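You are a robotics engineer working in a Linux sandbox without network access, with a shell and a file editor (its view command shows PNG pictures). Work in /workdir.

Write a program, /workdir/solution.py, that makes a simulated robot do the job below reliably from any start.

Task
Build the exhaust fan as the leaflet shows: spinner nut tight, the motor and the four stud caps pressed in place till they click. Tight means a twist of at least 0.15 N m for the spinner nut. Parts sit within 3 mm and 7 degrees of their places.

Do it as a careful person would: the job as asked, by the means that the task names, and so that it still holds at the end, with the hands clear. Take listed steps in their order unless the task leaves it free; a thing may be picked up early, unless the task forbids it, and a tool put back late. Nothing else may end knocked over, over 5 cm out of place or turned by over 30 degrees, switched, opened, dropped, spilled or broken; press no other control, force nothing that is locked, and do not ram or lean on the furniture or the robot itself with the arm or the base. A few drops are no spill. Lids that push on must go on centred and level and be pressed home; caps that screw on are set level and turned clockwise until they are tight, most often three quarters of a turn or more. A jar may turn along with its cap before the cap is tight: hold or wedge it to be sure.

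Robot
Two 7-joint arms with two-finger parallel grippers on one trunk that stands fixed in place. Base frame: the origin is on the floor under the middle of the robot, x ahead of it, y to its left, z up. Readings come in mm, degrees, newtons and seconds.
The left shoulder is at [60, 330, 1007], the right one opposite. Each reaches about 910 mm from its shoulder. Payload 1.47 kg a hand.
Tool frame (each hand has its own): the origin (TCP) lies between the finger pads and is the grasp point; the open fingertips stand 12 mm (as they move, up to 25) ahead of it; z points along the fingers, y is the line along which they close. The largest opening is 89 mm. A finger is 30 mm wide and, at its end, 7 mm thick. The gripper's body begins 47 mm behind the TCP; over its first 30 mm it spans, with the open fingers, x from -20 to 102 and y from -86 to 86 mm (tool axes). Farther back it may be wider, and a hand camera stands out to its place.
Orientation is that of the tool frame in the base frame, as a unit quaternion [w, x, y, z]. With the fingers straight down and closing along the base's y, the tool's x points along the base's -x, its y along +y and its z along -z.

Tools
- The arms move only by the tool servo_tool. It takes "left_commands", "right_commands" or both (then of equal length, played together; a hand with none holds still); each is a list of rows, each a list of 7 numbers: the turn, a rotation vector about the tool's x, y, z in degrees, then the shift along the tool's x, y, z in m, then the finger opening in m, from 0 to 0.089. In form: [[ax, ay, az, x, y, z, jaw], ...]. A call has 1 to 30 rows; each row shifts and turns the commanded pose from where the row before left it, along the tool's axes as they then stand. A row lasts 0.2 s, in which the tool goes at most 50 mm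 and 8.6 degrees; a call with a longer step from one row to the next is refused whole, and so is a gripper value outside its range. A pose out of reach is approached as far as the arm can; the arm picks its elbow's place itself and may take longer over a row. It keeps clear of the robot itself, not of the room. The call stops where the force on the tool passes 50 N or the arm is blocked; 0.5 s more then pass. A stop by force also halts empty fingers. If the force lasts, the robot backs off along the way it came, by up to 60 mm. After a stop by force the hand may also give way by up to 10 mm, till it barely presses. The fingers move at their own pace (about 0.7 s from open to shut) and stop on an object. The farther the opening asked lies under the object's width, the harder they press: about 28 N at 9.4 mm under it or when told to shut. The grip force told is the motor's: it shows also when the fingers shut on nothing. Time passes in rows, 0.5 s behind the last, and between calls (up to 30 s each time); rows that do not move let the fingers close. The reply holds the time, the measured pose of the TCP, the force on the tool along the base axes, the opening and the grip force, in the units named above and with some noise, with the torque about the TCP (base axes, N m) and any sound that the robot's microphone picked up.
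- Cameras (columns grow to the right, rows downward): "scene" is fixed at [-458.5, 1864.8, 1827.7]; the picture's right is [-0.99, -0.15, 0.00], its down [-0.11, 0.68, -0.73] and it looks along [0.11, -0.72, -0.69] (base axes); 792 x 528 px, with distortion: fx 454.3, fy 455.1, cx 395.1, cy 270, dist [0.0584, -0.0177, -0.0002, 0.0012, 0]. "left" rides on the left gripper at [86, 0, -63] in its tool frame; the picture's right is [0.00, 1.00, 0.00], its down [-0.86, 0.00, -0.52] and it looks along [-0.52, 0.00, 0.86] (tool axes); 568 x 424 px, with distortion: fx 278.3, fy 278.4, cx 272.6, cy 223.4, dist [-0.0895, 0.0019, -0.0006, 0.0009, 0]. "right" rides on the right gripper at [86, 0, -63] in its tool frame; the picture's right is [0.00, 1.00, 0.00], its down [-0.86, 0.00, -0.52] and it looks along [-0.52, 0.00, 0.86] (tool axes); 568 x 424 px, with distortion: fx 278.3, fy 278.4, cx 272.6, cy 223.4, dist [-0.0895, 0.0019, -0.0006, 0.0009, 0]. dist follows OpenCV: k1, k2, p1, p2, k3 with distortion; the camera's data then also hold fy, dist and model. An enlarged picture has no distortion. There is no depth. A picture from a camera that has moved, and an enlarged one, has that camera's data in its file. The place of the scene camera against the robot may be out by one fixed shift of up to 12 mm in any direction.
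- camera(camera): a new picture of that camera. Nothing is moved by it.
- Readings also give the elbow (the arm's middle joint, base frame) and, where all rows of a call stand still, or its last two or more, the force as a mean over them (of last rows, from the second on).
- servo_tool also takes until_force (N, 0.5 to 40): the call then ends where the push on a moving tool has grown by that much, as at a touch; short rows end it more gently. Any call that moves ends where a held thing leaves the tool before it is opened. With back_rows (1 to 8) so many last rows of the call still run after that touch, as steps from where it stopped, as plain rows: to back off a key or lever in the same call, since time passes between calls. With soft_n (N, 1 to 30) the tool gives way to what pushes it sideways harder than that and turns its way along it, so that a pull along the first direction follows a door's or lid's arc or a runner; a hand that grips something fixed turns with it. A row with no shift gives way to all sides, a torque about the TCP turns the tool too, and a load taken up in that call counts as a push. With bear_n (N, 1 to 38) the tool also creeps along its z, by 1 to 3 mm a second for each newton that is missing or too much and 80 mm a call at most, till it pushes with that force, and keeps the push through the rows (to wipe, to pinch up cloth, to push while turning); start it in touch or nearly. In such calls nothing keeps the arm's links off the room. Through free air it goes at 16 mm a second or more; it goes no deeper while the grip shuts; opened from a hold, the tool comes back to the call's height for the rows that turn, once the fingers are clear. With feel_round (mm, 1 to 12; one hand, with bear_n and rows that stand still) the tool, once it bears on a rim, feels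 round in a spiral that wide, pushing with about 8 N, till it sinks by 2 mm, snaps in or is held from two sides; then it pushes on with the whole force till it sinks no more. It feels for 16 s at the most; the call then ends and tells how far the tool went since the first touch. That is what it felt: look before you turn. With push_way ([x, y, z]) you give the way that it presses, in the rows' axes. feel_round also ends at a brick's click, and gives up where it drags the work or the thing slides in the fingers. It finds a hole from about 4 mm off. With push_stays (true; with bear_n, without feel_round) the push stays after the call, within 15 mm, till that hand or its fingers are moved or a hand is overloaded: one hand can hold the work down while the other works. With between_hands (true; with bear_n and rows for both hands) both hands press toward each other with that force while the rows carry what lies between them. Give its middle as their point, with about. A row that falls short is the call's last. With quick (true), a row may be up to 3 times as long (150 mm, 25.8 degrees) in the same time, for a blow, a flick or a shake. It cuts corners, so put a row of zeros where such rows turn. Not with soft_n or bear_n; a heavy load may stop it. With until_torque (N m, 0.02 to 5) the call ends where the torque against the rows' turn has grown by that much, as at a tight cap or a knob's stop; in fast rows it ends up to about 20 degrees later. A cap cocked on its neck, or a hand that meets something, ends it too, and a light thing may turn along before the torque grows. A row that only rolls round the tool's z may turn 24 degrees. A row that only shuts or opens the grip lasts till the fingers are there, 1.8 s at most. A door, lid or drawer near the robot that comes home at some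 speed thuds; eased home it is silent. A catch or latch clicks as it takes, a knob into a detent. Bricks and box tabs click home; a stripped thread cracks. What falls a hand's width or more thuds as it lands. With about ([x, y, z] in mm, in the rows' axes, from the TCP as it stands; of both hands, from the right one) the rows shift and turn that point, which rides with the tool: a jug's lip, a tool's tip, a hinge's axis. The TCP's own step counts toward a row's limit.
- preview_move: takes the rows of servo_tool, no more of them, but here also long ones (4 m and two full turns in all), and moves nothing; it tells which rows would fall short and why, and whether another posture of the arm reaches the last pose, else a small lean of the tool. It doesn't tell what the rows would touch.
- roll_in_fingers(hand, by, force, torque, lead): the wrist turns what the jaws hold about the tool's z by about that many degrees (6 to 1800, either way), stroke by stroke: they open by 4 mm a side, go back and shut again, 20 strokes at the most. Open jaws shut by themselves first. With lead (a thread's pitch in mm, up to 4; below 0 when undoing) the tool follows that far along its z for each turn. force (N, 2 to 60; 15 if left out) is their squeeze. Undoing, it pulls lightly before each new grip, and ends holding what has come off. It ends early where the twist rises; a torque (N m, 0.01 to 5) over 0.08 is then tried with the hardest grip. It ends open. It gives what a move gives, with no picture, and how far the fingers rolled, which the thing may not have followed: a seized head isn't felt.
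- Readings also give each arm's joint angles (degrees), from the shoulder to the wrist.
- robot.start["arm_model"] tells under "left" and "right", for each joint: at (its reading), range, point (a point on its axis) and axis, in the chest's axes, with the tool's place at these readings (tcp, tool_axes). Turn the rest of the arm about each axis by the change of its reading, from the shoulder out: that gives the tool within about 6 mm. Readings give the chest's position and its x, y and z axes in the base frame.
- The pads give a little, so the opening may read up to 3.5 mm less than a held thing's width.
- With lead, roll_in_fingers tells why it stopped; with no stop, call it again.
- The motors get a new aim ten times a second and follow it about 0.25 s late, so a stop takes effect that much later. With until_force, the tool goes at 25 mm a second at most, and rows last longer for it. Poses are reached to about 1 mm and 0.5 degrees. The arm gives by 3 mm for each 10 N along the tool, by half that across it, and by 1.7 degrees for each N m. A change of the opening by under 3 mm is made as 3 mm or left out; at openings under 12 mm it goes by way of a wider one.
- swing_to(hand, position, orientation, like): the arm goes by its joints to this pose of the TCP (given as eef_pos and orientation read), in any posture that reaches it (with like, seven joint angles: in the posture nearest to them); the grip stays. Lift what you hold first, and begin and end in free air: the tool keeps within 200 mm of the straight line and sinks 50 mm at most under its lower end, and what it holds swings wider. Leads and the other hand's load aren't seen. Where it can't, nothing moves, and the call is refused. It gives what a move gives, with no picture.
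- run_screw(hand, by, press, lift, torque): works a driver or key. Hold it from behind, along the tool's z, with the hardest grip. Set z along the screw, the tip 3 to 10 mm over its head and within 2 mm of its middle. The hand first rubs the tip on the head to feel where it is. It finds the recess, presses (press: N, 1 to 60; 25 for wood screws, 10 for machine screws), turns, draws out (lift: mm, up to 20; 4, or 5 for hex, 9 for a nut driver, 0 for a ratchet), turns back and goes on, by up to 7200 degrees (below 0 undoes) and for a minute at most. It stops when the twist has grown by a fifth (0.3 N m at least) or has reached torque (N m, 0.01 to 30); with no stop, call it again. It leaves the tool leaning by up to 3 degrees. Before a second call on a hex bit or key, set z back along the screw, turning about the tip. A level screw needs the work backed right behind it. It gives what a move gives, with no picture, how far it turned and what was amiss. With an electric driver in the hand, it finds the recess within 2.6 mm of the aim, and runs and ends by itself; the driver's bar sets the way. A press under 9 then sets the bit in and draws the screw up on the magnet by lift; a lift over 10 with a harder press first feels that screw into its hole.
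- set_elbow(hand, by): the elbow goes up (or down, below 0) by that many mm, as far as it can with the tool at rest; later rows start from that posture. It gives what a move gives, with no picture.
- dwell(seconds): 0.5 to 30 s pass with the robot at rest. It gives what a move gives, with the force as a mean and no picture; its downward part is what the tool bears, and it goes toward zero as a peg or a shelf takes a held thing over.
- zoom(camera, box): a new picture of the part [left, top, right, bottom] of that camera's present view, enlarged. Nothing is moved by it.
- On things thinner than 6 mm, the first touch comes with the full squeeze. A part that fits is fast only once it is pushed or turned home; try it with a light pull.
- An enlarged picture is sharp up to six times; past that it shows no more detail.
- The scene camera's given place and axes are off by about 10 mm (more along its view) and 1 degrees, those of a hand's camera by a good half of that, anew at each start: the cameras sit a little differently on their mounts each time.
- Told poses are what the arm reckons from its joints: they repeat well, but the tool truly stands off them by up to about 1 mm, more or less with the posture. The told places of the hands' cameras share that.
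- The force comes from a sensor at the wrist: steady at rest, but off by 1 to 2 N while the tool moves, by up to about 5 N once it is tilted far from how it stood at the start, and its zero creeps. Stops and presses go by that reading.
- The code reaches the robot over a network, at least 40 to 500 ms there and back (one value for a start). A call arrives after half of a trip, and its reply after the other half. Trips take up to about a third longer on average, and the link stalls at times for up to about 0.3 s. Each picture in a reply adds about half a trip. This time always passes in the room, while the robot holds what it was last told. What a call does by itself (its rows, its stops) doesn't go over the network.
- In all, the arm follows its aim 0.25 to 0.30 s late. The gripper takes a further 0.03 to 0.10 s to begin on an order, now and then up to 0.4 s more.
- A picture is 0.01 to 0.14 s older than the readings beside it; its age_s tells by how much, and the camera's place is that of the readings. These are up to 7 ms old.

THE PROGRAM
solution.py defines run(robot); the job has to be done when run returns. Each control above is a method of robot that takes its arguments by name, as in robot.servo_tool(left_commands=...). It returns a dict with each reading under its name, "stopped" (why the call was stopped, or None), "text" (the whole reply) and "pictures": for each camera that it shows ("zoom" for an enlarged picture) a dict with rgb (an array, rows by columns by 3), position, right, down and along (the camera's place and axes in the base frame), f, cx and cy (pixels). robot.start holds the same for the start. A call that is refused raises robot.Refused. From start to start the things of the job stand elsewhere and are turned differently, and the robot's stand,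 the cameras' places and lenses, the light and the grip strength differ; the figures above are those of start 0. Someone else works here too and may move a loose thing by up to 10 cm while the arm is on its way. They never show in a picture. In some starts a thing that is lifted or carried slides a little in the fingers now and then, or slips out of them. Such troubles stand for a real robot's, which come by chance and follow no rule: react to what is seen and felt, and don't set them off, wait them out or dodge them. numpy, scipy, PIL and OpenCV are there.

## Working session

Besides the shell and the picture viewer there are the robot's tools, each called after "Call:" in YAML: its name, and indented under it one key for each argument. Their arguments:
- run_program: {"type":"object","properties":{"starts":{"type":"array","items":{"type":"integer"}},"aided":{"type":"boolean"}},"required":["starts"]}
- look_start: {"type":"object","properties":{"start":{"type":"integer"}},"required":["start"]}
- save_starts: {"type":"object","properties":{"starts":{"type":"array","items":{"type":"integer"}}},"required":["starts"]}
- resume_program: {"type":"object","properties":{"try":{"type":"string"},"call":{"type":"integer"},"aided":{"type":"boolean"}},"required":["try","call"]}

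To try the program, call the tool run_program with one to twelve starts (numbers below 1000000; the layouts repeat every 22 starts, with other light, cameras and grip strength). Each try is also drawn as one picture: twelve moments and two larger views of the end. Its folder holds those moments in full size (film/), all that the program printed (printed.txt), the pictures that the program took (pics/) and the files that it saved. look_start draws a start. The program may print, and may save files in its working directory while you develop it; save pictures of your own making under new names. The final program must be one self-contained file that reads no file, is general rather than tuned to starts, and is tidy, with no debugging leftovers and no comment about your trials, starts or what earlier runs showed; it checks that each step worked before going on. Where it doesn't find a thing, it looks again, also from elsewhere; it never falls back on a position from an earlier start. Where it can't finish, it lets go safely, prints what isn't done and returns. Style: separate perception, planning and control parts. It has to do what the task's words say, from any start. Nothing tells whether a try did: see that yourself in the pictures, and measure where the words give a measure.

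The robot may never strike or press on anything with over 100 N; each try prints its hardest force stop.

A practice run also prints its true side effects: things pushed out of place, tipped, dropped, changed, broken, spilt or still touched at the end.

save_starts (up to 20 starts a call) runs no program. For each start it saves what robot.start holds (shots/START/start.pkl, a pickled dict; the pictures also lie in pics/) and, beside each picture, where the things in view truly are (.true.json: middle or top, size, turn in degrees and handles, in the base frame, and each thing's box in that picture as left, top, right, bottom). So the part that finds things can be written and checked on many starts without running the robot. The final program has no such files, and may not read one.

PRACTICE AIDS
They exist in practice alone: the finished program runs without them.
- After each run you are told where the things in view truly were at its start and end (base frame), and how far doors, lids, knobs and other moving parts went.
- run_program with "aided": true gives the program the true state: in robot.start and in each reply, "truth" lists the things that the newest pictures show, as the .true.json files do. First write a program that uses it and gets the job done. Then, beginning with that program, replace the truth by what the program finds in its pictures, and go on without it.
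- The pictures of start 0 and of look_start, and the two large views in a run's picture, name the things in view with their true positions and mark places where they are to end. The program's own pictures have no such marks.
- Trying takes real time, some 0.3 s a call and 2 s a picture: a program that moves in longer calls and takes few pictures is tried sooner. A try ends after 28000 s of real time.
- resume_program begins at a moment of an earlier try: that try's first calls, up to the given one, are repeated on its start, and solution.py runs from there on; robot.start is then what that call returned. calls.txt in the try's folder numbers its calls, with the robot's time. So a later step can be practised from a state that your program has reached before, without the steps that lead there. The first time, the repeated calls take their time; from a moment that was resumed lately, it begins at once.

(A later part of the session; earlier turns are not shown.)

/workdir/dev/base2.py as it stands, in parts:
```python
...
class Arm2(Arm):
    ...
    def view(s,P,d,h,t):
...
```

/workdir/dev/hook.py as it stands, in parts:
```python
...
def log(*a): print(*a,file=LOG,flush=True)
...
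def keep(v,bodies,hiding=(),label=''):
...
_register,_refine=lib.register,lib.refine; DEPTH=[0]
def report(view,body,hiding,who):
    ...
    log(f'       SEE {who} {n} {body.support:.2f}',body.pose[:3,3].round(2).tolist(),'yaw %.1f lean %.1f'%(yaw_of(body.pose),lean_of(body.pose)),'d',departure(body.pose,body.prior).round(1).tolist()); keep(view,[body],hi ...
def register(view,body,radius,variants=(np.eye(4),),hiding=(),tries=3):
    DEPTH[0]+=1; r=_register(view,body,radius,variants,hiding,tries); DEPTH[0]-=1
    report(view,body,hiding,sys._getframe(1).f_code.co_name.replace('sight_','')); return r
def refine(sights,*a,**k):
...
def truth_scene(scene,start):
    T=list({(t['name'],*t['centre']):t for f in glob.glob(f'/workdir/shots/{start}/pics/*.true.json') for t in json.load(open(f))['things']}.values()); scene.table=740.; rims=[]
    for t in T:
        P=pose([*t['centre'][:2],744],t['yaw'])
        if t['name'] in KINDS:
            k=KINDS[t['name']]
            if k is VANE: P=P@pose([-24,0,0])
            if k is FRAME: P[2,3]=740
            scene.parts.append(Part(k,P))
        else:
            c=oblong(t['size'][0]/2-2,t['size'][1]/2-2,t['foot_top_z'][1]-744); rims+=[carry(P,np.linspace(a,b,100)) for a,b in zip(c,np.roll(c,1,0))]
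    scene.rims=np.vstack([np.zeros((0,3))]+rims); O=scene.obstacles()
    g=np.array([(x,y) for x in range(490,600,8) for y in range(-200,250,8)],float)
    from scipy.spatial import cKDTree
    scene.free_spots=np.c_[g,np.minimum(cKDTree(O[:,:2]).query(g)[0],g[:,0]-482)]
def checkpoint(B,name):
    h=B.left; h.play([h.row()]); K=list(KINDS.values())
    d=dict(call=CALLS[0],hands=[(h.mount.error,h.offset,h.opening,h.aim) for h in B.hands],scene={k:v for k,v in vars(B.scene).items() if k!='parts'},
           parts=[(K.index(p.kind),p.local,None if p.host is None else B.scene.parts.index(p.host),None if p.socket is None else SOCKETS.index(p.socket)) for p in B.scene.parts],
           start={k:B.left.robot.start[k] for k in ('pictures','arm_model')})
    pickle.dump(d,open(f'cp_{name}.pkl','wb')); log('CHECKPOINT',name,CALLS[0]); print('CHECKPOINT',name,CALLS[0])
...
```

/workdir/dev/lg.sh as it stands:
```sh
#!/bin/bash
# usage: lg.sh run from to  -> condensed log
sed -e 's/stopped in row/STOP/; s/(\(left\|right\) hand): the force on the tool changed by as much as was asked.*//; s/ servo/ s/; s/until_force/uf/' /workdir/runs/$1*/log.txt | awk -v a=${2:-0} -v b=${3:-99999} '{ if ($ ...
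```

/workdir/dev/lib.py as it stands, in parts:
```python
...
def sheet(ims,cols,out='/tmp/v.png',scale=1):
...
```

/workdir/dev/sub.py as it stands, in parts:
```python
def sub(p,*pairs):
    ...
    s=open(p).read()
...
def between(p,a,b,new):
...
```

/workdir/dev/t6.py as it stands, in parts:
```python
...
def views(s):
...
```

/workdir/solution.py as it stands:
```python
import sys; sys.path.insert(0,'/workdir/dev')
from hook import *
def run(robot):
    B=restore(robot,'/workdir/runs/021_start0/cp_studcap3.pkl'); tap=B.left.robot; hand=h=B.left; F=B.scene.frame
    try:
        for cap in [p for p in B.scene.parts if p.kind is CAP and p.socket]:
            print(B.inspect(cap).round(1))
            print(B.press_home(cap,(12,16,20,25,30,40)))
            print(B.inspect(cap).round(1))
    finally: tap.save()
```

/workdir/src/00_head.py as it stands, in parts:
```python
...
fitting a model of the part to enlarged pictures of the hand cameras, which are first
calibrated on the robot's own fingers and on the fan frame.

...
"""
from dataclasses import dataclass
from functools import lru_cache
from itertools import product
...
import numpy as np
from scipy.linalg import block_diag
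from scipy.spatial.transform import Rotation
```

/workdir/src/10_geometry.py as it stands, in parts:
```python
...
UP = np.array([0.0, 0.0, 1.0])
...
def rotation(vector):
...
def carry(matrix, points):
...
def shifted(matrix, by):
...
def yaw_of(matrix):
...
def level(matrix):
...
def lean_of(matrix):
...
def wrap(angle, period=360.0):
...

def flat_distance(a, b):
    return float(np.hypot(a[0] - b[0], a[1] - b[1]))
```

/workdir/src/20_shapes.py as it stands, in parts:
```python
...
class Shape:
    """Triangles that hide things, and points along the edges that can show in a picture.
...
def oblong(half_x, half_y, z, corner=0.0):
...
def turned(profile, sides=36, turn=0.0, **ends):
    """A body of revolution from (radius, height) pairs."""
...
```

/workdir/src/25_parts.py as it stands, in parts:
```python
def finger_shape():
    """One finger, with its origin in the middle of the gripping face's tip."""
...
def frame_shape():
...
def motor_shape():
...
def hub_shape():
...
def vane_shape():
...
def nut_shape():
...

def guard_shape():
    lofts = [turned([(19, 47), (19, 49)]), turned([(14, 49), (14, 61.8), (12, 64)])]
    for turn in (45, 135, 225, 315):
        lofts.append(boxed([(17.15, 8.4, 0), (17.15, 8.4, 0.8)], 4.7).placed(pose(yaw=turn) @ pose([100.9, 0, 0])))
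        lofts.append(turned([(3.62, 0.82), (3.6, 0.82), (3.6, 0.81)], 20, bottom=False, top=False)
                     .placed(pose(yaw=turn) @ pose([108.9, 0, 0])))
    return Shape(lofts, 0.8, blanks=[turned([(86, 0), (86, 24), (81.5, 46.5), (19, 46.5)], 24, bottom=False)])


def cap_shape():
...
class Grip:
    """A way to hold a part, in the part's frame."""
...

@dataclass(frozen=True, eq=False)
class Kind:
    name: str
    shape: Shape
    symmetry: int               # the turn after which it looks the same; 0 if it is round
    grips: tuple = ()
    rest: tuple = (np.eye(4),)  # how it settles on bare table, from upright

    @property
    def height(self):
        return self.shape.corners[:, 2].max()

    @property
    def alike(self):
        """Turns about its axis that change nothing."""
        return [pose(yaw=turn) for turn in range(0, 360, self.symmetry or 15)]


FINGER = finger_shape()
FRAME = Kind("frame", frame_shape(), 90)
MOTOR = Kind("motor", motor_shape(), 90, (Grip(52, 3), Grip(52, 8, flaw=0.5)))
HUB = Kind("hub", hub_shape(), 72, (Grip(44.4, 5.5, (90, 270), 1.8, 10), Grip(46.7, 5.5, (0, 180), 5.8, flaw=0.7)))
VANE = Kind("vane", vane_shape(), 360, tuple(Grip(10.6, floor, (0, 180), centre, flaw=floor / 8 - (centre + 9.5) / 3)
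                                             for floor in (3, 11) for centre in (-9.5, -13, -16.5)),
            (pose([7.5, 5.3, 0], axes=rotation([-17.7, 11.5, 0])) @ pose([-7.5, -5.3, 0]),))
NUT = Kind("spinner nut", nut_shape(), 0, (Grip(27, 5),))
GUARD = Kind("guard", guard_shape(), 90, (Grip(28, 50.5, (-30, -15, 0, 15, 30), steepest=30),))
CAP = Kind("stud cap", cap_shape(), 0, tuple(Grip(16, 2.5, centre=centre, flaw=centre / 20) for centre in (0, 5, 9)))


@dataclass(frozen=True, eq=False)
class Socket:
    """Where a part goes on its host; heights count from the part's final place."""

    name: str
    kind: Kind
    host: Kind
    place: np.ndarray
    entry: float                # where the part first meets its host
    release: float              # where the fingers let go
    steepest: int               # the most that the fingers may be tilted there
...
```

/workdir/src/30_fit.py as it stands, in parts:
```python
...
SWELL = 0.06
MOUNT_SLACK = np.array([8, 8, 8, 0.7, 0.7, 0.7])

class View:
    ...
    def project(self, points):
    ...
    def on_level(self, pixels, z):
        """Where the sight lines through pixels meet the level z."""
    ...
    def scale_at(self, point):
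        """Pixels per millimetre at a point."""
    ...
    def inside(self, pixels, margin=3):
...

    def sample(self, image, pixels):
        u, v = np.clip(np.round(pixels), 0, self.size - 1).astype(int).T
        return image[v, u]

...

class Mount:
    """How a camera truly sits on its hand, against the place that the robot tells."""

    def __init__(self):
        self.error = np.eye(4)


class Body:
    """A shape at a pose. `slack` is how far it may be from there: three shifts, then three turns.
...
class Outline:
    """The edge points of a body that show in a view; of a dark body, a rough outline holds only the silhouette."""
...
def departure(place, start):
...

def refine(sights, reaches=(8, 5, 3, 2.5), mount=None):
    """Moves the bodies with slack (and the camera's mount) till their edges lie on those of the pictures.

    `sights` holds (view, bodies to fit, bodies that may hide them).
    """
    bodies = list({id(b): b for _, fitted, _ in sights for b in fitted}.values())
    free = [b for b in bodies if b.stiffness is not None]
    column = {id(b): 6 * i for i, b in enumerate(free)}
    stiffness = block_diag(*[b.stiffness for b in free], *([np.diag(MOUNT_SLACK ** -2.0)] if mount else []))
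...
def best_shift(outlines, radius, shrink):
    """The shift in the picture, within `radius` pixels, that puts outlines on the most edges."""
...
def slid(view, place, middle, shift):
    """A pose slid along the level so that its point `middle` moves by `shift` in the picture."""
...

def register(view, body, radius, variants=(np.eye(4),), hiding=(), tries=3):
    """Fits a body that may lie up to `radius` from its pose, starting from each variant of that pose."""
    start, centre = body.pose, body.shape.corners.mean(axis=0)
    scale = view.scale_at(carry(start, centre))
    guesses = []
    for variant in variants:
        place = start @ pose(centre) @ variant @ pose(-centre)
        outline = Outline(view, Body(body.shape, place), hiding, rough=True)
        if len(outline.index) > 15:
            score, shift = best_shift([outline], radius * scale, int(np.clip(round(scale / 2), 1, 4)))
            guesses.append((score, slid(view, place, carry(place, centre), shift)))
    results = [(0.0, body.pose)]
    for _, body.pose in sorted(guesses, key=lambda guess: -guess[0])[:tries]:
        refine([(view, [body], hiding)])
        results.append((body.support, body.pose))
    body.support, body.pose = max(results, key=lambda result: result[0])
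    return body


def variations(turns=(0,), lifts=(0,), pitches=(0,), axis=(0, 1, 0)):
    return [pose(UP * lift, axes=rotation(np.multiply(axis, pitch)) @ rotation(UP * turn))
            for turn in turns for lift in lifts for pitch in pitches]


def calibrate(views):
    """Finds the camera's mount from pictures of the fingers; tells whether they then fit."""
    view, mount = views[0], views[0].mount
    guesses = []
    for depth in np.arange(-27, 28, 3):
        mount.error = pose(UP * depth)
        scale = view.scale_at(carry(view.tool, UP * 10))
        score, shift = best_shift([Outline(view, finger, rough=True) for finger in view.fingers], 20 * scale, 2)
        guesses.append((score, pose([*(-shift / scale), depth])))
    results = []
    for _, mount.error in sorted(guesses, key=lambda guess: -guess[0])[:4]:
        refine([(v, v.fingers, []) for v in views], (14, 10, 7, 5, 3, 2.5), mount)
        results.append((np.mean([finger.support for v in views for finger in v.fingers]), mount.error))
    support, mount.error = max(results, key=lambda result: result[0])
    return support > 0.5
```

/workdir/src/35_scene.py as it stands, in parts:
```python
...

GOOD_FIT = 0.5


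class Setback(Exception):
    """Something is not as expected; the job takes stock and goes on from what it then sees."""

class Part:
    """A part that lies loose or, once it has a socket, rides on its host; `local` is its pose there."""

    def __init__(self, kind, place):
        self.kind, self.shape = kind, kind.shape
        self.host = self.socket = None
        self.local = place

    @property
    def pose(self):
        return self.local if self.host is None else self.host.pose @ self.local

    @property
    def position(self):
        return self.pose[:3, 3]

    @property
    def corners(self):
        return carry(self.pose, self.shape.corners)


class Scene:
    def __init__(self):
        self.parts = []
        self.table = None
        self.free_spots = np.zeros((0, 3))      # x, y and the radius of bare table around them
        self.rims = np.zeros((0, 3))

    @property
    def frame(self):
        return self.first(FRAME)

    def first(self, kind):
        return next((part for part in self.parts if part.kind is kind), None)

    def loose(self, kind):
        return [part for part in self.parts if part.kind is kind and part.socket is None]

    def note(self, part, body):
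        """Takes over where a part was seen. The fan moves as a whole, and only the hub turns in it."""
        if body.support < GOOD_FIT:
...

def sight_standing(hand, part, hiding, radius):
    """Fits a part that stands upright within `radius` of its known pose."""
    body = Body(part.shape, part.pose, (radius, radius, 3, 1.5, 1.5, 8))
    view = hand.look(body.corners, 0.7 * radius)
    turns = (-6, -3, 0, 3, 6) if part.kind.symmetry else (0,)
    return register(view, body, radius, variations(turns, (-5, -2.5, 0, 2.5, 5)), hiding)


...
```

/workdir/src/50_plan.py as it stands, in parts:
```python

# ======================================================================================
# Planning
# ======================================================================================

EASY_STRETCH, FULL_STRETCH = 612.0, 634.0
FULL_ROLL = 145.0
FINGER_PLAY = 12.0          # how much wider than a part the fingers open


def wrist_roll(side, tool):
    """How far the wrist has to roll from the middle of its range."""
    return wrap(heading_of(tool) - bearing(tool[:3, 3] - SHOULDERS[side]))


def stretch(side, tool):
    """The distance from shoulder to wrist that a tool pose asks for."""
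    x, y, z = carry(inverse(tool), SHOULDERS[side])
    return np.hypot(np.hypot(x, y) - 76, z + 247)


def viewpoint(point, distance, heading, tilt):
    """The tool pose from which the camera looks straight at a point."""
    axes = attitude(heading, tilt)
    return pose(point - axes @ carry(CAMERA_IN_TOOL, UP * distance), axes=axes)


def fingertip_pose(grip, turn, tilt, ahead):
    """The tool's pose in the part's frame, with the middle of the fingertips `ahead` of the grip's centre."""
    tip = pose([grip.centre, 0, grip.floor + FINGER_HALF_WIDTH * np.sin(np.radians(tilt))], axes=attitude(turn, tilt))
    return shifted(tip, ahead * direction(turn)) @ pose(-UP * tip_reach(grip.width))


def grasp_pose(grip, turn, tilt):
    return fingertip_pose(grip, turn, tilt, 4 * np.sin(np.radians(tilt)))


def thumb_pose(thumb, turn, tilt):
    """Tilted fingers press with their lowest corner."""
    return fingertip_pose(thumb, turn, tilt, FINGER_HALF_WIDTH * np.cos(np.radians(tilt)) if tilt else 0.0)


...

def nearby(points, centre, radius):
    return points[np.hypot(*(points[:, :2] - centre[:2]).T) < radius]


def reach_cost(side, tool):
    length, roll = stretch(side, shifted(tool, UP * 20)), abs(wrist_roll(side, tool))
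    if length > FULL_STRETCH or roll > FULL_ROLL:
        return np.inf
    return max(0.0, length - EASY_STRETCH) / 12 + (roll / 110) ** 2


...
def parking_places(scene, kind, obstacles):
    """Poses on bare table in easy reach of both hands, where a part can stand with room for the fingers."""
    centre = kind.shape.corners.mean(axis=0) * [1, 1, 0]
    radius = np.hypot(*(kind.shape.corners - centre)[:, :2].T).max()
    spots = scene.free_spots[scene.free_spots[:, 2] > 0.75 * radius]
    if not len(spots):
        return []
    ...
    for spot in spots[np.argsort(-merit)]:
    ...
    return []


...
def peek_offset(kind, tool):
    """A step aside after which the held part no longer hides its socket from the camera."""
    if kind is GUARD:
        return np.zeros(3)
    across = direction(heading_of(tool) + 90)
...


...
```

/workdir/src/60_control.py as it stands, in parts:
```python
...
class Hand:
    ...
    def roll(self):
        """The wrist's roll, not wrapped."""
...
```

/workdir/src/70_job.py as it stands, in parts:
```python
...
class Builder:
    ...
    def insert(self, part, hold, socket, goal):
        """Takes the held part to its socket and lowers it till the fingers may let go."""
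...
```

View /tmp/v.png

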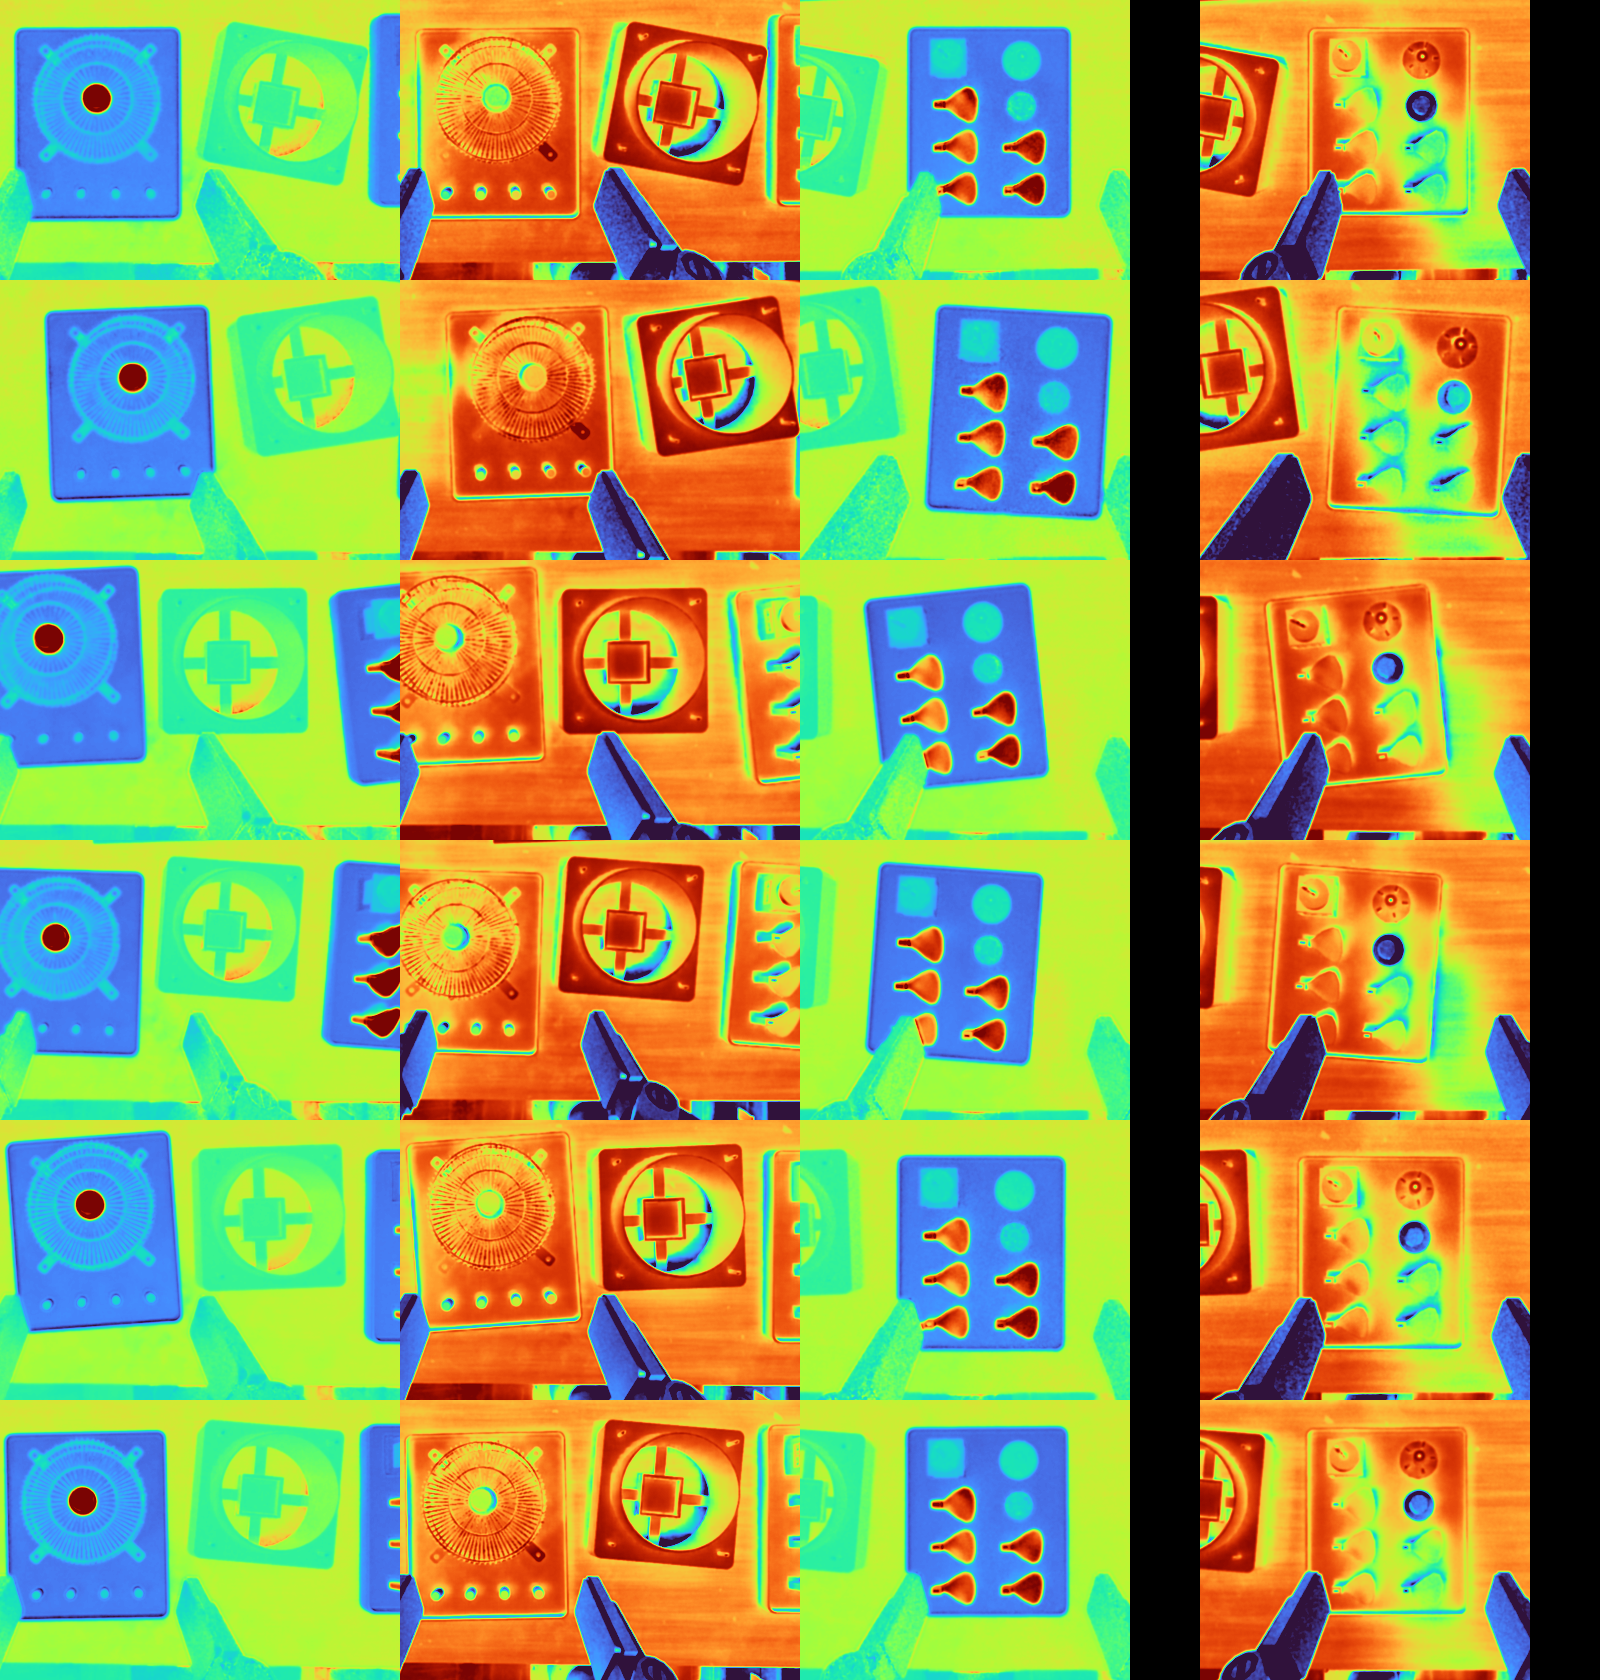

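```bash
cd /workdir; sed -n 3,40p runs/017*/solution.py; W=330 dev/lg.sh 017 339 350 all; W=200 dev/lg.sh 016 325 340 all; cd dev; python - <<'E'
from lib import *
from scipy.spatial import ConvexHull
np.set_printoptions(suppress=True,precision=2)
for k in (MOTOR,HUB,VANE,NUT,CAP):
    H=ConvexHull(k.shape.corners); c=k.shape.cloud.mean(0); seen=[]
    for e in H.equations:
        n=e[:3]; foot=c-(n@c+e[3])*n
        if (H.equations[:,:3]@foot+H.equations[:,3]).max()<.02 and not any(((t[:3,:3]@n)@s)>.98 for s in seen for t in k.alike):
            seen.append(n); r=Rotation.align_vectors([[0,0,-1]],[n])[0].as_rotvec(degrees=True); print(k.name,c,'n',n,'rv',r,'lean %.0f'%np.linalg.norm(r),'h %.1f'%-(n@c+e[3]))
E
```

```text
def run(robot):
    B=restore(robot,'/workdir/runs/016_start0/cp_nuton.pkl'); tap=B.left.robot; h=B.left
    try:
        h.move(shifted(h.pose,-UP*12),step=1.5,guard=5); h.play([h.row()]*3)
        h.play([h.row()]*3,bear_n=3)
        for i in range(3):
            h.play([h.row(turn=(0,0,10))]*9,bear_n=4,until_torque=0.1)
            if h.reply['stopped'] or h.roll<-60: break
        h.play([h.row()]*3,bear_n=1)
        for i in range(3):
            h.reply=tap.roll_in_fingers(hand='left',by=720,force=20,torque=0.2,lead=1.0); print(h.reply['text'][-700:])
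            if 'twist' in h.reply['text']: break
        h.opening=45; h.lift(30); n=B.scene.first(NUT); print(B.inspect(n).round(2))
    finally: tap.save()
 340  585.1 l s 8 {'uf': 5} [700.9, 104.7, 826.6] h-18.5 t0.3 F [0.2, -0.5, 0.2] M [0.08, 0.04, 0.0] g 26.9 STOP 5 
 341  586.6 l s 3  [700.9, 104.7, 826.6] h-18.5 t0.3 F [0.1, -0.4, 0.3] M [0.06, 0.01, 0.0] g 26.9 
 342  588.2 l s 3 {'bear_n': 3} [700.9, 104.7, 826.5] h-18.5 t0.2 F [-2.5, 0.3, 4.4] M [0.11, 0.07, 0.0] g 26.9 
 343  591.9 l s 9 {'bear_n': 4, 'until_torque': 0.1} [701.3, 104.9, 826.3] h251.8 t0.4 F [-2.3, 1.0, 4.3] M [0.06, 0.12, 0.02] g 26.9 
 344  593.4 l s 3 {'bear_n': 1} [701.3, 104.9, 826.3] h251.8 t0.4 F [0.2, -0.2, 0.5] M [0.05, 0.01, 0.0] g 26.9 
 345  642.3 l roll_ 0 {'by': 720, 'force': 20, 'torque': 0.2, 'lead': 1.0} [701.5, 104.1, 824.5] h251.6 t1.0 F [0.0, -0.5, 0.1] M [0.06, 0.01, -0.01] g 41.1 fingers rolled: 720.0 | strokes: 5
 346  694.0 l roll_ 0 {'by': 720, 'force': 20, 'torque': 0.2, 'lead': 1.0} [701.4, 104.3, 822.4] h251.3 t0.9 F [0.2, -0.4, 0.2] M [0.05, 0.05, -0.01] g 41.1 fingers rolled: 720.0 | strokes: 5
 347  751.4 l roll_ 0 {'by': 720, 'force': 20, 'torque': 0.2, 'lead': 1.0} [701.7, 104.7, 820.3] h25.4 t1.3 F [0.1, -0.7, 0.1] M [0.09, 0.03, -0.01] g 41.1 fingers rolled: 645.0 | strokes: 6 | stopped: the twist at the wrist rose to the torque asked for
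 348  752.9 l s 3  [701.3, 104.6, 850.4] h25.4 t1.3 F [0.2, -0.3, 0.1] M [0.02, 0.04, 0.0] g 45.2 
 349  754.2 l s 1  [702.0, 104.5, 871.5] h25.4 t1.3 F [0.5, -0.1, 0.1] M [0.0, 0.09, -0.01] g 45.2 
 350  756.3 l s 6  [703.0, 104.0, 873.9] h-19.3 t0.3 F [0.1, -0.2, 0.0] M [0.03, 0.04, 0.01] g 88.7 
       SEE fit_host frame 0.88 [700.12, 105.69, 739.95] yaw -87.2 lean 0.1 d [-0.3, 0.1, -0.2, -0.1, -0.1, -0.1]
       SEE fit_host hub 0.64 [699.46, 105.96, 769.15] yaw -92.2 lean 0.0 d [-0.7, 0.3, 0.0, 0.0, 0.0, 1.0]
       SEE fit_seated nut 0.76 [699.44, 105.94, 789.84] yaw -62.2 lean 0.6 d [-0.0, -0.0, -1.3, 0.3, 0.5, 0.0]
 325  561.0 l s 2  [523.9, -1.0, 832.8] h-30.3 t0.2 F [0.0, -0.3, 0.0] M [0.03, 0.01, 0.01] g 70.0 
       SEE standing nut 0.73 [519.17, 3.33, 739.36] yaw -75.1 lean 0.1 d [-3.5, 2.6, -0.5, 0.0, 0.1, 0.0]
 327  564.0 l s 3  [520.2, 1.0, 788.6] h-30.0 t0.1 F [0.1, 0.0, 0.1] M [-0.01, 0.03, 0.01] g 38.8 
       SEE closely nut 0.70 [519.22, 3.46, 739.52] yaw -75.0 lean 0.3 d [0.0, 0.1, 0.2, -0.0, 0.2, 0.0]
 329  566.4 l s 4 {'uf': 8} [520.0, 1.8, 769.0] h-30.0 t0.2 F [-0.1, -0.3, 0.4] M [0.04, 0.02, 0.0] g 38.8 
 330  567.8 l s 1  [520.2, 1.6, 769.5] h-30.0 t0.1 F [0.2, -0.5, 0.4] M [0.05, 0.06, 0.0] g 26.9 
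 331  571.3 l s 9  [519.9, 1.9, 851.7] h-30.0 t0.1 F [0.1, -0.5, -0.1] M [0.06, 0.04, -0.01] g 26.9 
 332  573.9 l s 8  [672.9, 115.9, 851.1] h-21.4 t0.2 F [0.2, -0.2, 0.1] M [0.02, 0.04, 0.0] g 26.9 
       SEE held nut 0.65 [671.57, 117.33, 820.54] yaw -66.4 lean 0.1 d [-0.3, -0.5, -0.3, 0.2, -0.1, 0.1]
       SEE fit_host hub 0.73 [700.38, 105.61, 768.86] yaw -93.0 lean 0.1 d [0.1, -0.0, -0.3, 0.0, 0.1, 3.6]
 335  577.7 l s 4  [701.7, 104.2, 844.3] h-17.9 t0.3 F [0.0, -0.5, -0.1] M [0.06, 0.01, 0.0] g 26.9 
 336  579.3 l s 3  [701.6, 104.4, 837.1] h-17.9 t0.6 F [0.1, -0.5, -0.1] M [0.06, 0.03, 0.0] g 26.9 
 337  580.7 l s 2  [702.5, 104.1, 832.2] h-17.9 t0.3 F [0.0, -0.4, 0.2] M [0.06, 0.03, 0.0] g 26.9 
 338  582.0 l s 2 {'uf': 6} [700.8, 105.1, 828.9] h-18.5 t0.3 F [-0.1, -0.3, -0.3] M [0.02, 0.0, 0.01] g 26.9 
 339  583.1 l s 1  [700.8, 105.0, 828.7] h-18.5 t0.3 F [0.0, -0.3, -0.2] M [0.03, 0.02, 0.0] g 26.9 
CHECKPOINT nuton 339
motor [-0.    0.01 14.38] n [ 0.   -0.85  0.53] rv [122.22   0.     0.  ] lean 122 h 24.2
motor [-0.    0.01 14.38] n [-0. -0. -1.] rv [0. 0. 0.] lean 0 h 14.4
motor [-0.    0.01 14.38] n [ 0. -1.  0.] rv [90.  0.  0.] lean 90 h 26.0
motor [-0.    0.01 14.38] n [-0. -0.  1.] rv [  0. 180.   0.] lean 180 h 41.6
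hub [0.03 0.02 6.35] n [ 0.3  -0.9   0.33] rv [103.69  34.56   0.  ] lean 109 h 25.6
hub [0.03 0.02 6.35] n [0.37 0.27 0.89] rv [-89.41 123.52   0.  ] lean 152 h 17.5
hub [0.03 0.02 6.35] n [-0. -0.  1.] rv [  0. 180.   0.] lean 180 h 15.6
hub [0.03 0.02 6.35] n [ 0.  0. -1.] rv [0. 0. 0.] lean 0 h 5.8
vane [23.98  0.38  9.32] n [ 0.2   0.3  -0.93] rv [-17.35  11.57   0.  ] lean 21 h 6.9
vane [23.98  0.38  9.32] n [ 0.2  -0.3   0.93] rv [133.09  86.74   0.  ] lean 159 h 6.6
vane [23.98  0.38  9.32] n [-0.38 -0.92 -0.  ] rv [ 83.11 -34.54   0.  ] lean 90 h 17.3
vane [23.98  0.38  9.32] n [-1.  0.  0.] rv [  0. -90.   0.] lean 90 h 31.5
vane [23.98  0.38  9.32] n [-0.38  0.92  0.  ] rv [-83.11 -34.54   0.  ] lean 90 h 16.6
vane [23.98  0.38  9.32] n [ 1. -0.  0.] rv [ 0. 90.  0.] lean 90 h 30.0
spinner nut [-0.01  0.03  5.28] n [-0.72 -0.06  0.69] rv [  11.09 -133.04    0.  ] lean 134 h 17.1
spinner nut [-0.01  0.03  5.28] n [ 0.  0. -1.] rv [0. 0. 0.] lean 0 h 5.2
spinner nut [-0.01  0.03  5.28] n [0. 0. 1.] rv [  0. 180.   0.] lean 180 h 12.7
stud cap [-0.08  0.05  7.32] n [-0.71 -0.05  0.71] rv [   9.61 -134.58    0.  ] lean 135 h 9.6
stud cap [-0.08  0.05  7.32] n [-0.07 -1.    0.  ] rv [89.77 -6.41  0.  ] lean 90 h 8.0
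stud cap [-0.08  0.05  7.32] n [ 0.  0. -1.] rv [0. 0. 0.] lean 0 h 7.3
stud cap [-0.08  0.05  7.32] n [-0. -0.  1.] rv [  0. 180.   0.] lean 180 h 7.7
```

```bash
cd /workdir/dev; python - <<'E'
from sub import *
# ---- fitting
between('30_fit.py','def register(view','def variations','''def best_match(view, bodies, radius, hiding=(), tries=3, reaches=FINE_REACHES):
    """Slides each body up to `radius` onto the picture's edges, refines the most promising and gives the best."""
    for body in bodies:
        centre = body.corners.mean(axis=0)
        scale = view.scale_at(centre)
        outline = Outline(view, body, hiding, rough=True)
        if len(outline.index) > 15:
            body.support, shift = best_shift([outline], radius * scale, int(np.clip(round(scale / 2), 1, 4)))
            body.pose = slid(view, body.pose, centre, shift)
    promising = sorted(bodies, key=lambda body: -body.support)[:tries]
    for body in promising:
        refine([(view, [body], hiding)], reaches)
    return max(promising, key=lambda body: body.support)


def register(view, body, radius, variants=(np.eye(4),), hiding=()):
    """Fits a body that may lie up to `radius` from its pose, starting from each variant of that pose."""
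    centre = body.shape.corners.mean(axis=0)
    guesses = [copy(body) for _ in variants]
    for guess, variant in zip(guesses, variants):
        guess.pose = body.pose @ pose(centre) @ variant @ pose(-centre)
    return best_match(view, guesses, radius, hiding)


''')
sub('30_fit.py','def refine(sights, reaches=(8, 5, 3, 2.5)','def refine(sights, reaches=FINE_REACHES',
'(14, 10, 7, 5, 3, 2.5), mount','WIDE_REACHES, mount',
'''MOUNT_SLACK =''','''FINE_REACHES, WIDE_REACHES = (8, 5, 3, 2.5), (14, 10, 7, 5, 3, 2.5)
MOUNT_SLACK =''',
'''class Mount:
    """How a camera truly sits on its hand, against the place that the robot tells."""

    def __init__(self):
        self.error = np.eye(4)
''','''class Mount:
    """How a camera truly sits on its hand, against the place that the robot tells, and its colour cast."""

    def __init__(self):
        self.error = np.eye(4)
        self.wood_warmth = None
''',
'''    def sample(self, image, pixels):''','''    @cached_property
    def warmth(self):
        """The log of red over blue, which shadows hardly change."""
        return np.log((self.image[..., 0] + 4) / (self.image[..., 2] + 4))

    def shows(self, colour):
        """The pixels of a colour, given as a range of warmth against the table's."""
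        low, high = np.add(colour, self.mount.wood_warmth)
        return (self.warmth > low) & (self.warmth < high)

    def sample(self, image, pixels):''')
sub('00_head.py','from dataclasses','from copy import copy\nfrom dataclasses','import lru_cache','import cached_property, lru_cache',
'from scipy.linalg import block_diag\n','from scipy.linalg import block_diag\nfrom scipy.spatial import cKDTree\n',
"calibrated on the robot's own fingers and on the fan frame.","calibrated on the robot's own fingers.")
# ---- parts
between('25_parts.py','@dataclass(frozen=True, eq=False)\nclass Kind',None,'''@dataclass(frozen=True, eq=False)
class Kind:
    name: str
    shape: Shape
    colour: tuple
    symmetry: int               # the turn after which it looks the same; 0 if it is round
    grips: tuple = ()
    fallen: tuple = ()          # rotation vectors from upright to the other ways it can lie
    rest: tuple = (np.eye(4),)  # how it settles on bare table, from upright

    @property
    def height(self):
        return self.shape.corners[:, 2].max()

    @property
    def alike(self):
        """Turns about its axis that change nothing."""
        return [pose(yaw=turn) for turn in range(0, 360, self.symmetry or 15)]


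# Colours are ranges of warmth against the table's.
BLUE, GREY, CREAM, WOOD, ORANGE = (-1.3, -0.67), (-0.65, -0.35), (-0.37, -0.15), (-0.17, 0.2), (0.25, 3.0)

FINGER = finger_shape()
FRAME = Kind("frame", frame_shape(), CREAM, 90)
MOTOR = Kind("motor", motor_shape(), GREY, 90, (Grip(52, 3), Grip(52, 8, flaw=0.5)), ((90, 0, 0), (122, 0, 0)))
HUB = Kind("hub", hub_shape(), GREY, 72,
           (Grip(44.4, 5.5, (90, 270), 1.8, 10), Grip(46.7, 5.5, (0, 180), 5.8, flaw=0.7)),
           ((180, 0, 0), (-89, 124, 0), (104, 35, 0)))
VANE = Kind("vane", vane_shape(), ORANGE, 360,
            tuple(Grip(10.6, floor, (0, 180), centre, flaw=floor / 8 - (centre + 9.5) / 3)
                  for floor in (3, 11) for centre in (-9.5, -13, -16.5)),
            ((-17.7, 11.5, 0), (83, -35, 0)),
            (pose([7.5, 5.3, 0], axes=rotation([-17.7, 11.5, 0])) @ pose([-7.5, -5.3, 0]),))
NUT = Kind("spinner nut", nut_shape(), GREY, 0, (Grip(27, 5),), ((180, 0, 0), (134, 0, 0)))
GUARD = Kind("guard", guard_shape(), ORANGE, 90, (Grip(28, 50.5, (-30, -15, 0, 15, 30), steepest=30),))
CAP = Kind("stud cap", cap_shape(), GREY, 0,
           tuple(Grip(16, 2.5, centre=centre, flaw=centre / 20) for centre in (0, 5, 9)), ((180, 0, 0), (90, 0, 0)))


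@dataclass(frozen=True, eq=False)
class Socket:
    """Where a part goes on its host; heights count from the part's final place."""

    name: str
    kind: Kind
    host: Kind
    place: np.ndarray
    entry: float                # where the part first meets its host
    caught: float               # under which it can no longer miss its way
    release: float              # where the fingers let go
    steepest: int               # the most that the fingers may be tilted there
    thumb: Grip = None          # where the fingertips press the part home
    fastening: str = None       # "click" or "screw"


SOCKETS = [
    Socket("motor", MOTOR, FRAME, pose(UP * 4), 8, 5, 1.2, 10, Grip(16, 24, steepest=10), "click"),
    Socket("hub", HUB, MOTOR, pose(UP * 25), 31, 24, 0, 10, Grip(9, 22, steepest=0)),
    *(Socket(f"vane {k + 1}", VANE, HUB, pose(yaw=72 * k) @ pose([20, 0, 4]), 12.3, 10, 7, 0,
             Grip(0, 18, (0, 180), 4, 0)) for k in range(5)),
    Socket("spinner nut", NUT, HUB, pose(UP * 21), 10, 8, 3, 0, fastening="screw"),
    Socket("guard", GUARD, FRAME, pose(UP * 26), 18, 8, 0, 30, Grip(0, 64, steepest=20)),
    *(Socket(f"stud cap {k + 1}", CAP, FRAME, pose(yaw=90 * k) @ pose([77, 77, 27.5]), 11.5, 10, 7, 40,
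             Grip(0, 15, steepest=35), "click") for k in range(4)),
]

''')
# ---- scene
between('35_scene.py','class Part:','def sight_standing','''class Part:
    """A part that lies loose or, once it has a socket, rides on its host; `local` is its pose there."""

    def __init__(self, kind, place):
        self.kind, self.shape = kind, kind.shape
        self.host = self.socket = None
        self.local = place
        self.checked = False        # seen in its place
        self.fast = False           # clicked or tight
        self.efforts = 0            # how often it was pressed or turned for that

    @property
    def pose(self):
        return self.local if self.host is None else self.host.pose @ self.local

    @property
    def position(self):
        return self.pose[:3, 3]

    @property
    def corners(self):
        return carry(self.pose, self.shape.corners)

    def come_loose(self, place):
        self.host, self.socket, self.local = None, None, place
        self.checked = self.fast = False


class Scene:
    def __init__(self):
        self.parts = []
        self.table = USUAL_TABLE
        self.chart = Chart()

    @property
    def frame(self):
        return self.first(FRAME)

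    def first(self, kind):
        return next((part for part in self.parts if part.kind is kind), None)

    def occupant(self, socket):
        return next((part for part in self.parts if part.socket is socket), None)

    def loose(self, kind):
        return [part for part in self.parts if part.kind is kind and part.socket is None]

    def missing(self):
        """The kinds of which not all parts are known."""
        needed = [socket.kind for socket in SOCKETS]
        return [kind for kind in dict.fromkeys(needed)
                if sum(part.kind is kind for part in self.parts) < needed.count(kind)]

    def forget_loose(self):
        self.parts = [part for part in self.parts if part.kind is FRAME or part.socket]
        self.chart = Chart()

    def note(self, part, body):
        """Takes over where a part was seen. The fan moves as a whole, and only the hub turns in it."""
        if body.support < GOOD_FIT:
            raise Setback(f"the {part.kind.name} is not seen where it should be")
        if part.host is None and part.kind is not FRAME:
            part.local = body.pose
            return
        if part.kind in (FRAME, HUB):
            part.local = part.local @ pose(yaw=yaw_of(body.pose) - yaw_of(part.pose))
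        self.frame.local = shifted(self.frame.local, (body.pose[:3, 3] - part.position) * [1, 1, 0])

    def others(self, *left_out):
        return [part for part in self.parts if part not in left_out]

    def obstacles(self, *left_out):
        return np.vstack([self.chart.rims(self.table),
                          *(carry(part.pose, part.shape.cloud) for part in self.others(*left_out))])

    def landing(self, view, pixel, height):
        """Where a point seen at a pixel lies if it is `height` over whatever is under it."""
        obstacles = self.obstacles()
        for z in np.arange(self.table + 90, self.table - 1, -2.0):
            point = view.on_level(pixel, z + height)
            ground = nearby(obstacles, point, 5)[:, 2].max(initial=self.table + self.chart.floor_at(point))
            if z <= ground + 1:
                break
        return view.on_level(pixel, ground + height if z > ground - 3 else z + height)


''')
sub('35_scene.py','''GOOD_FIT = 0.5
''','''GOOD_FIT = 0.5
USUAL_TABLE = 740.0         # where the first look expects the table's top, which is then measured
''','''class Part:
''','''class Chart:
    """Where bare table and trays were seen."""

    STEP = 4.0
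    TRAY_FLOOR, TRAY_RIM = 4.0, 14.0
    CELLS = np.stack(np.meshgrid(np.arange(360, 960, STEP), np.arange(-640, 780, STEP), indexing="ij"), axis=-1)

    def __init__(self):
        self.bare, self.blue = np.zeros((2, *self.CELLS.shape[:2]), np.uint8)
        self.trays = []

    def add(self, view, table):
        clear = cv2.dilate(view.cover(view.fingers), np.ones((9, 9))) == 0
        for seen, colour, z in ((self.bare, WOOD, table), (self.blue, BLUE, table + 10)):
            pixels = view.project(np.insert(self.CELLS.reshape(-1, 2), 2, z, axis=1))
            found = view.sample(view.shows(colour) & clear, pixels) & view.inside(pixels)
            seen |= cv2.medianBlur(np.uint8(found).reshape(seen.shape), 3)
        count, labels = cv2.connectedComponents(self.blue)
        patches = [self.CELLS[labels == label] for label in range(1, count)]
        self.trays = [cv2.boxPoints(cv2.minAreaRect(np.float32(patch))) for patch in patches if len(patch) > 700]

    def rims(self, table):
        sides = [np.linspace(a, b, 110) for tray in self.trays for a, b in zip(tray, np.roll(tray, 1, axis=0))]
        return np.insert(np.vstack([np.zeros((0, 2)), *sides]), 2, table + self.TRAY_RIM, axis=1)

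    def floor_at(self, point):
        spot = float(point[0]), float(point[1])
        return self.TRAY_FLOOR * any(cv2.pointPolygonTest(tray, spot, False) > 0 for tray in self.trays)

    def free_spots(self):
        """Rows of x, y and the radius of bare table around them."""
        room = cv2.distanceTransform(np.pad(self.bare, 1), cv2.DIST_L2, 5)[1:-1, 1:-1] * self.STEP
        return np.c_[self.CELLS[room > 0], room[room > 0]]


class Part:
''')
between('50_plan.py','def nearby','def reach_cost','')
sub('50_plan.py','''    spots = scene.free_spots[scene.free_spots[:, 2] > 0.75 * radius]
''','''    spots = scene.chart.free_spots()
    spots = spots[spots[:, 2] > 0.75 * radius]
''','''    if kind is GUARD:
        return np.zeros(3)''','''    if kind in (GUARD, CAP):
        return np.zeros(3)''')
sub('10_geometry.py','''def flat_distance(a, b):
    return float(np.hypot(a[0] - b[0], a[1] - b[1]))

''','''def flat_distance(a, b):
    return float(np.hypot(a[0] - b[0], a[1] - b[1]))


def nearby(points, centre, radius):
    return points[np.hypot(*(points[:, :2] - centre[:2]).T) < radius]
''')
open('/workdir/src/40_survey.py','w').write('''

# ======================================================================================
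# Perception: finding things from above
# ======================================================================================

FACING = -90.0              # of a part's alike sides, the one nearest to this yaw counts as its front
FARTHEST = 880.0            # how far from a shoulder things are looked for


def in_reach(points):
    away = [np.hypot(*np.moveaxis(points[..., :2] - shoulder[:2], -1, 0)) for shoulder in SHOULDERS.values()]
    return np.min(away, axis=0) < FARTHEST


def measure_wood(view, table):
    """Sets the camera's colour cast from the commonest warmth, which is the table's."""
    pixels = np.moveaxis(np.indices(view.size[::-1])[::-1], 0, -1)
    counts, edges = np.histogram(view.warmth[in_reach(view.on_level(pixels, table))], np.arange(-0.5, 1.5, 0.02))
    view.mount.wood_warmth = edges[np.convolve(counts, np.ones(5), "same").argmax()] + 0.01


def facing(kind, place, yaw=FACING):
    if lean_of(place) > 45:
        return place
    return min((place @ turn for turn in kind.alike), key=lambda p: abs(wrap(yaw_of(p) - yaw)))


def search_frame(view, table):
    """The best fit of the frame anywhere in a wide view."""
    middle = view.on_level(view.centre, table)
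    guesses = [Body(FRAME.shape, pose(middle + UP * lift, yaw), (200, 200, 10, 0.5, 0.5, 10))
               for yaw in range(0, 90, 5) for lift in (-10, 0, 10)]
    return best_match(view, guesses, 220, tries=4)


def unexplained(view, colour, scene):
    """The middles of the patches of a colour that no known part accounts for, the largest first."""
    scale = view.scale_at(view.on_level(view.size / 2, scene.table))
    known = [part for part in scene.parts if part.kind.colour is colour and part.kind is not GUARD]
    taken = view.cover([*known, *view.fingers, *(Body(KNOB, part.pose) for part in scene.parts if part.kind is GUARD)])
    disc = cv2.getStructuringElement(cv2.MORPH_ELLIPSE, (2 * int(3.5 * scale) + 1,) * 2)
    mask = cv2.morphologyEx(np.uint8(view.shows(colour)) & ~cv2.dilate(taken, disc), cv2.MORPH_OPEN, disc)
    _, _, stats, middles = cv2.connectedComponentsWithStats(mask)
    patches = [(area / scale ** 2, middle) for area, middle in zip(stats[1:, 4], middles[1:])]
    return [(area, middle) for area, middle in sorted(patches, key=lambda patch: -patch[0])
            if 50 < area < 8000 and in_reach(view.on_level(middle, scene.table + 20))]


def stances(kind):
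    """The ways a part can stand or lie, each about the middle of what shows from above, with that middle's height."""
    corners = (KNOB if kind is GUARD else kind.shape).cloud
    for fall in ((0, 0, 0), *kind.fallen):
        lying = pose(axes=rotation(fall)) @ pose(-corners.mean(axis=0))
        period = 360 if 0 < lean_of(lying) < 180 else kind.symmetry or 1
        height = -carry(lying, kind.shape.corners)[:, 2].min()
        yield [pose(yaw=turn) @ lying for turn in range(0, period, 12)], height


def colour_share(view, kind, body):
    """How much of a body's pixels have its colour."""
    cover = cv2.erode(view.cover([Body(KNOB, body.pose) if kind is GUARD else body]), np.ones((5, 5))) > 0
    cover &= view.cover(view.fingers) == 0
    return (view.shows(kind.colour) & cover).sum() / max(cover.sum(), 50)


def identify(view, pixel, area, kinds, scene):
    """The part that fits best around a pixel with a patch of that area (mm2), or None."""
    best, found = GOOD_FIT, None
    for kind in kinds:
        size = np.prod(np.ptp((KNOB if kind is GUARD else kind.shape).corners[:, :2], axis=0))
        if not size / 6 < area < size * 2 + 600:
            continue
        for number, (poses, height) in enumerate(stances(kind)):
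            middle = scene.landing(view, pixel, height)
            guesses = [Body(kind.shape, pose(middle) @ place, (15, 15, 3, 3, 3, 15)) for place in poses]
            body = best_match(view, guesses, 6 + np.sqrt(size) / 5, tries=2, reaches=WIDE_REACHES)
            merit = body.support * min(1.0, colour_share(view, kind, body) / 0.85) ** 2 * (0.92 if number else 1)
            if merit > best:
                best, found = merit, Part(kind, facing(kind, body.pose))
    return found
''')
sub('25_parts.py','''def guard_shape():
    lofts = [turned([(19, 47), (19, 49)]), turned([(14, 49), (14, 61.8), (12, 64)])]
''','''def knob_lofts():
    return [turned([(19, 47), (19, 49)]), turned([(14, 49), (14, 61.8), (12, 64)])]


def guard_shape():
    lofts = knob_lofts()
''','FINGER = finger_shape()\n','FINGER = finger_shape()\nKNOB = Shape(knob_lofts())\n')
sub('/workdir/dev/hook.py','''def register(view,body,radius,variants=(np.eye(4),),hiding=(),tries=3):
    DEPTH[0]+=1; r=_register(view,body,radius,variants,hiding,tries); DEPTH[0]-=1
    report(view,body,hiding,''','''def register(view,body,radius,variants=(np.eye(4),),hiding=()):
    DEPTH[0]+=1; r=_register(view,body,radius,variants,hiding); DEPTH[0]-=1
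    report(view,r,hiding,''')
between('/workdir/dev/hook.py','def refine(sights','KINDS=','''_identify=lib.identify
def identify(view,pixel,area,kinds,scene):
    t=time.time(); p=_identify(view,pixel,area,kinds,scene)
    if p: b=Body(p.shape,p.pose,(.1,.1,.1,.1,.1,.1)); _refine([(view,[b],[])],(2.5,)); report(view,b,[],'identify%d'%area)
    else: log('       SEE identify nothing, area %d at'%area,view.on_level(pixel,750).round(0)); keep(view,[],label='nothing')
    return p
lib.register,lib.identify=register,identify
''')
between('/workdir/dev/hook.py',"            c=oblong(t['size'][0]",'def checkpoint','''            if 'tray' in t['name']: scene.chart.trays.append(np.float32(carry(P,oblong(t['size'][0]/2-2,t['size'][1]/2-2,0))[:,:2]))
    C=scene.chart.CELLS; scene.chart.bare[:]=(cKDTree(scene.obstacles()[:,:2]).query(C)[0]>4)&(C[...,0]>484)&np.array([[scene.chart.floor_at(c)==0 for c in r] for r in C])
''')
E
cat > t8.py <<'E'
from t6 import *
from hook import truth_scene
import lib
ims=[]
for s in S:
    T=Scene(); truth_scene(T,s); V=views(s); sc=Scene(); t0=time.time()
    for v in V: measure_wood(v,740); sc.chart.add(v,740)
    b=search_frame(V[1],740); F=facing(FRAME,b.pose); sc.parts.append(Part(FRAME,level(F))); t1=time.time()
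    print(s,'frame %.2f'%b.support,departure(F,T.frame.pose),'%.1fs'%(t1-t0),'trays',len(sc.chart.trays),[np.round(min(np.abs(np.sort(t,0)-np.sort(u,0)).max() for u in T.chart.trays)) for t in sc.chart.trays],[(n,[int(a) for a,_ in unexplained(v,c,sc)]) for v,n in ((V[0],'L'),(V[2],'R')) for c in (ORANGE,GREY)])
    ims.append(np.dstack([sc.chart.bare*200,sc.chart.bare*120,sc.chart.blue*255])[::-1,::-1])
sheet(ims,4)
E
python t8.py
```

```text
Traceback (most recent call last):
  File "/workdir/dev/t8.py", line 9, in <module>
    print(s,'frame %.2f'%b.support,departure(F,T.frame.pose),'%.1fs'%(t1-t0),'trays',len(sc.chart.trays),[np.round(min(np.abs(np.sort(t,0)-np.sort(u,0)).max() for u in T.chart.trays)) for t in sc.chart.trays],[(n,[int(a) for a,_ in unexplained(v,c,sc)]) for v,n in ((V[0],'L'),(V[2],'R')) for c in (ORANGE,GREY)])
                                                                                                                   ~~~^^^^^^^^^^^^^^^^^^^^^^^^^^^^^^^^^^^^^^^^^^^^^^^^^^^^^^^^^^^^^^^^
ValueError: min() iterable argument is empty
```

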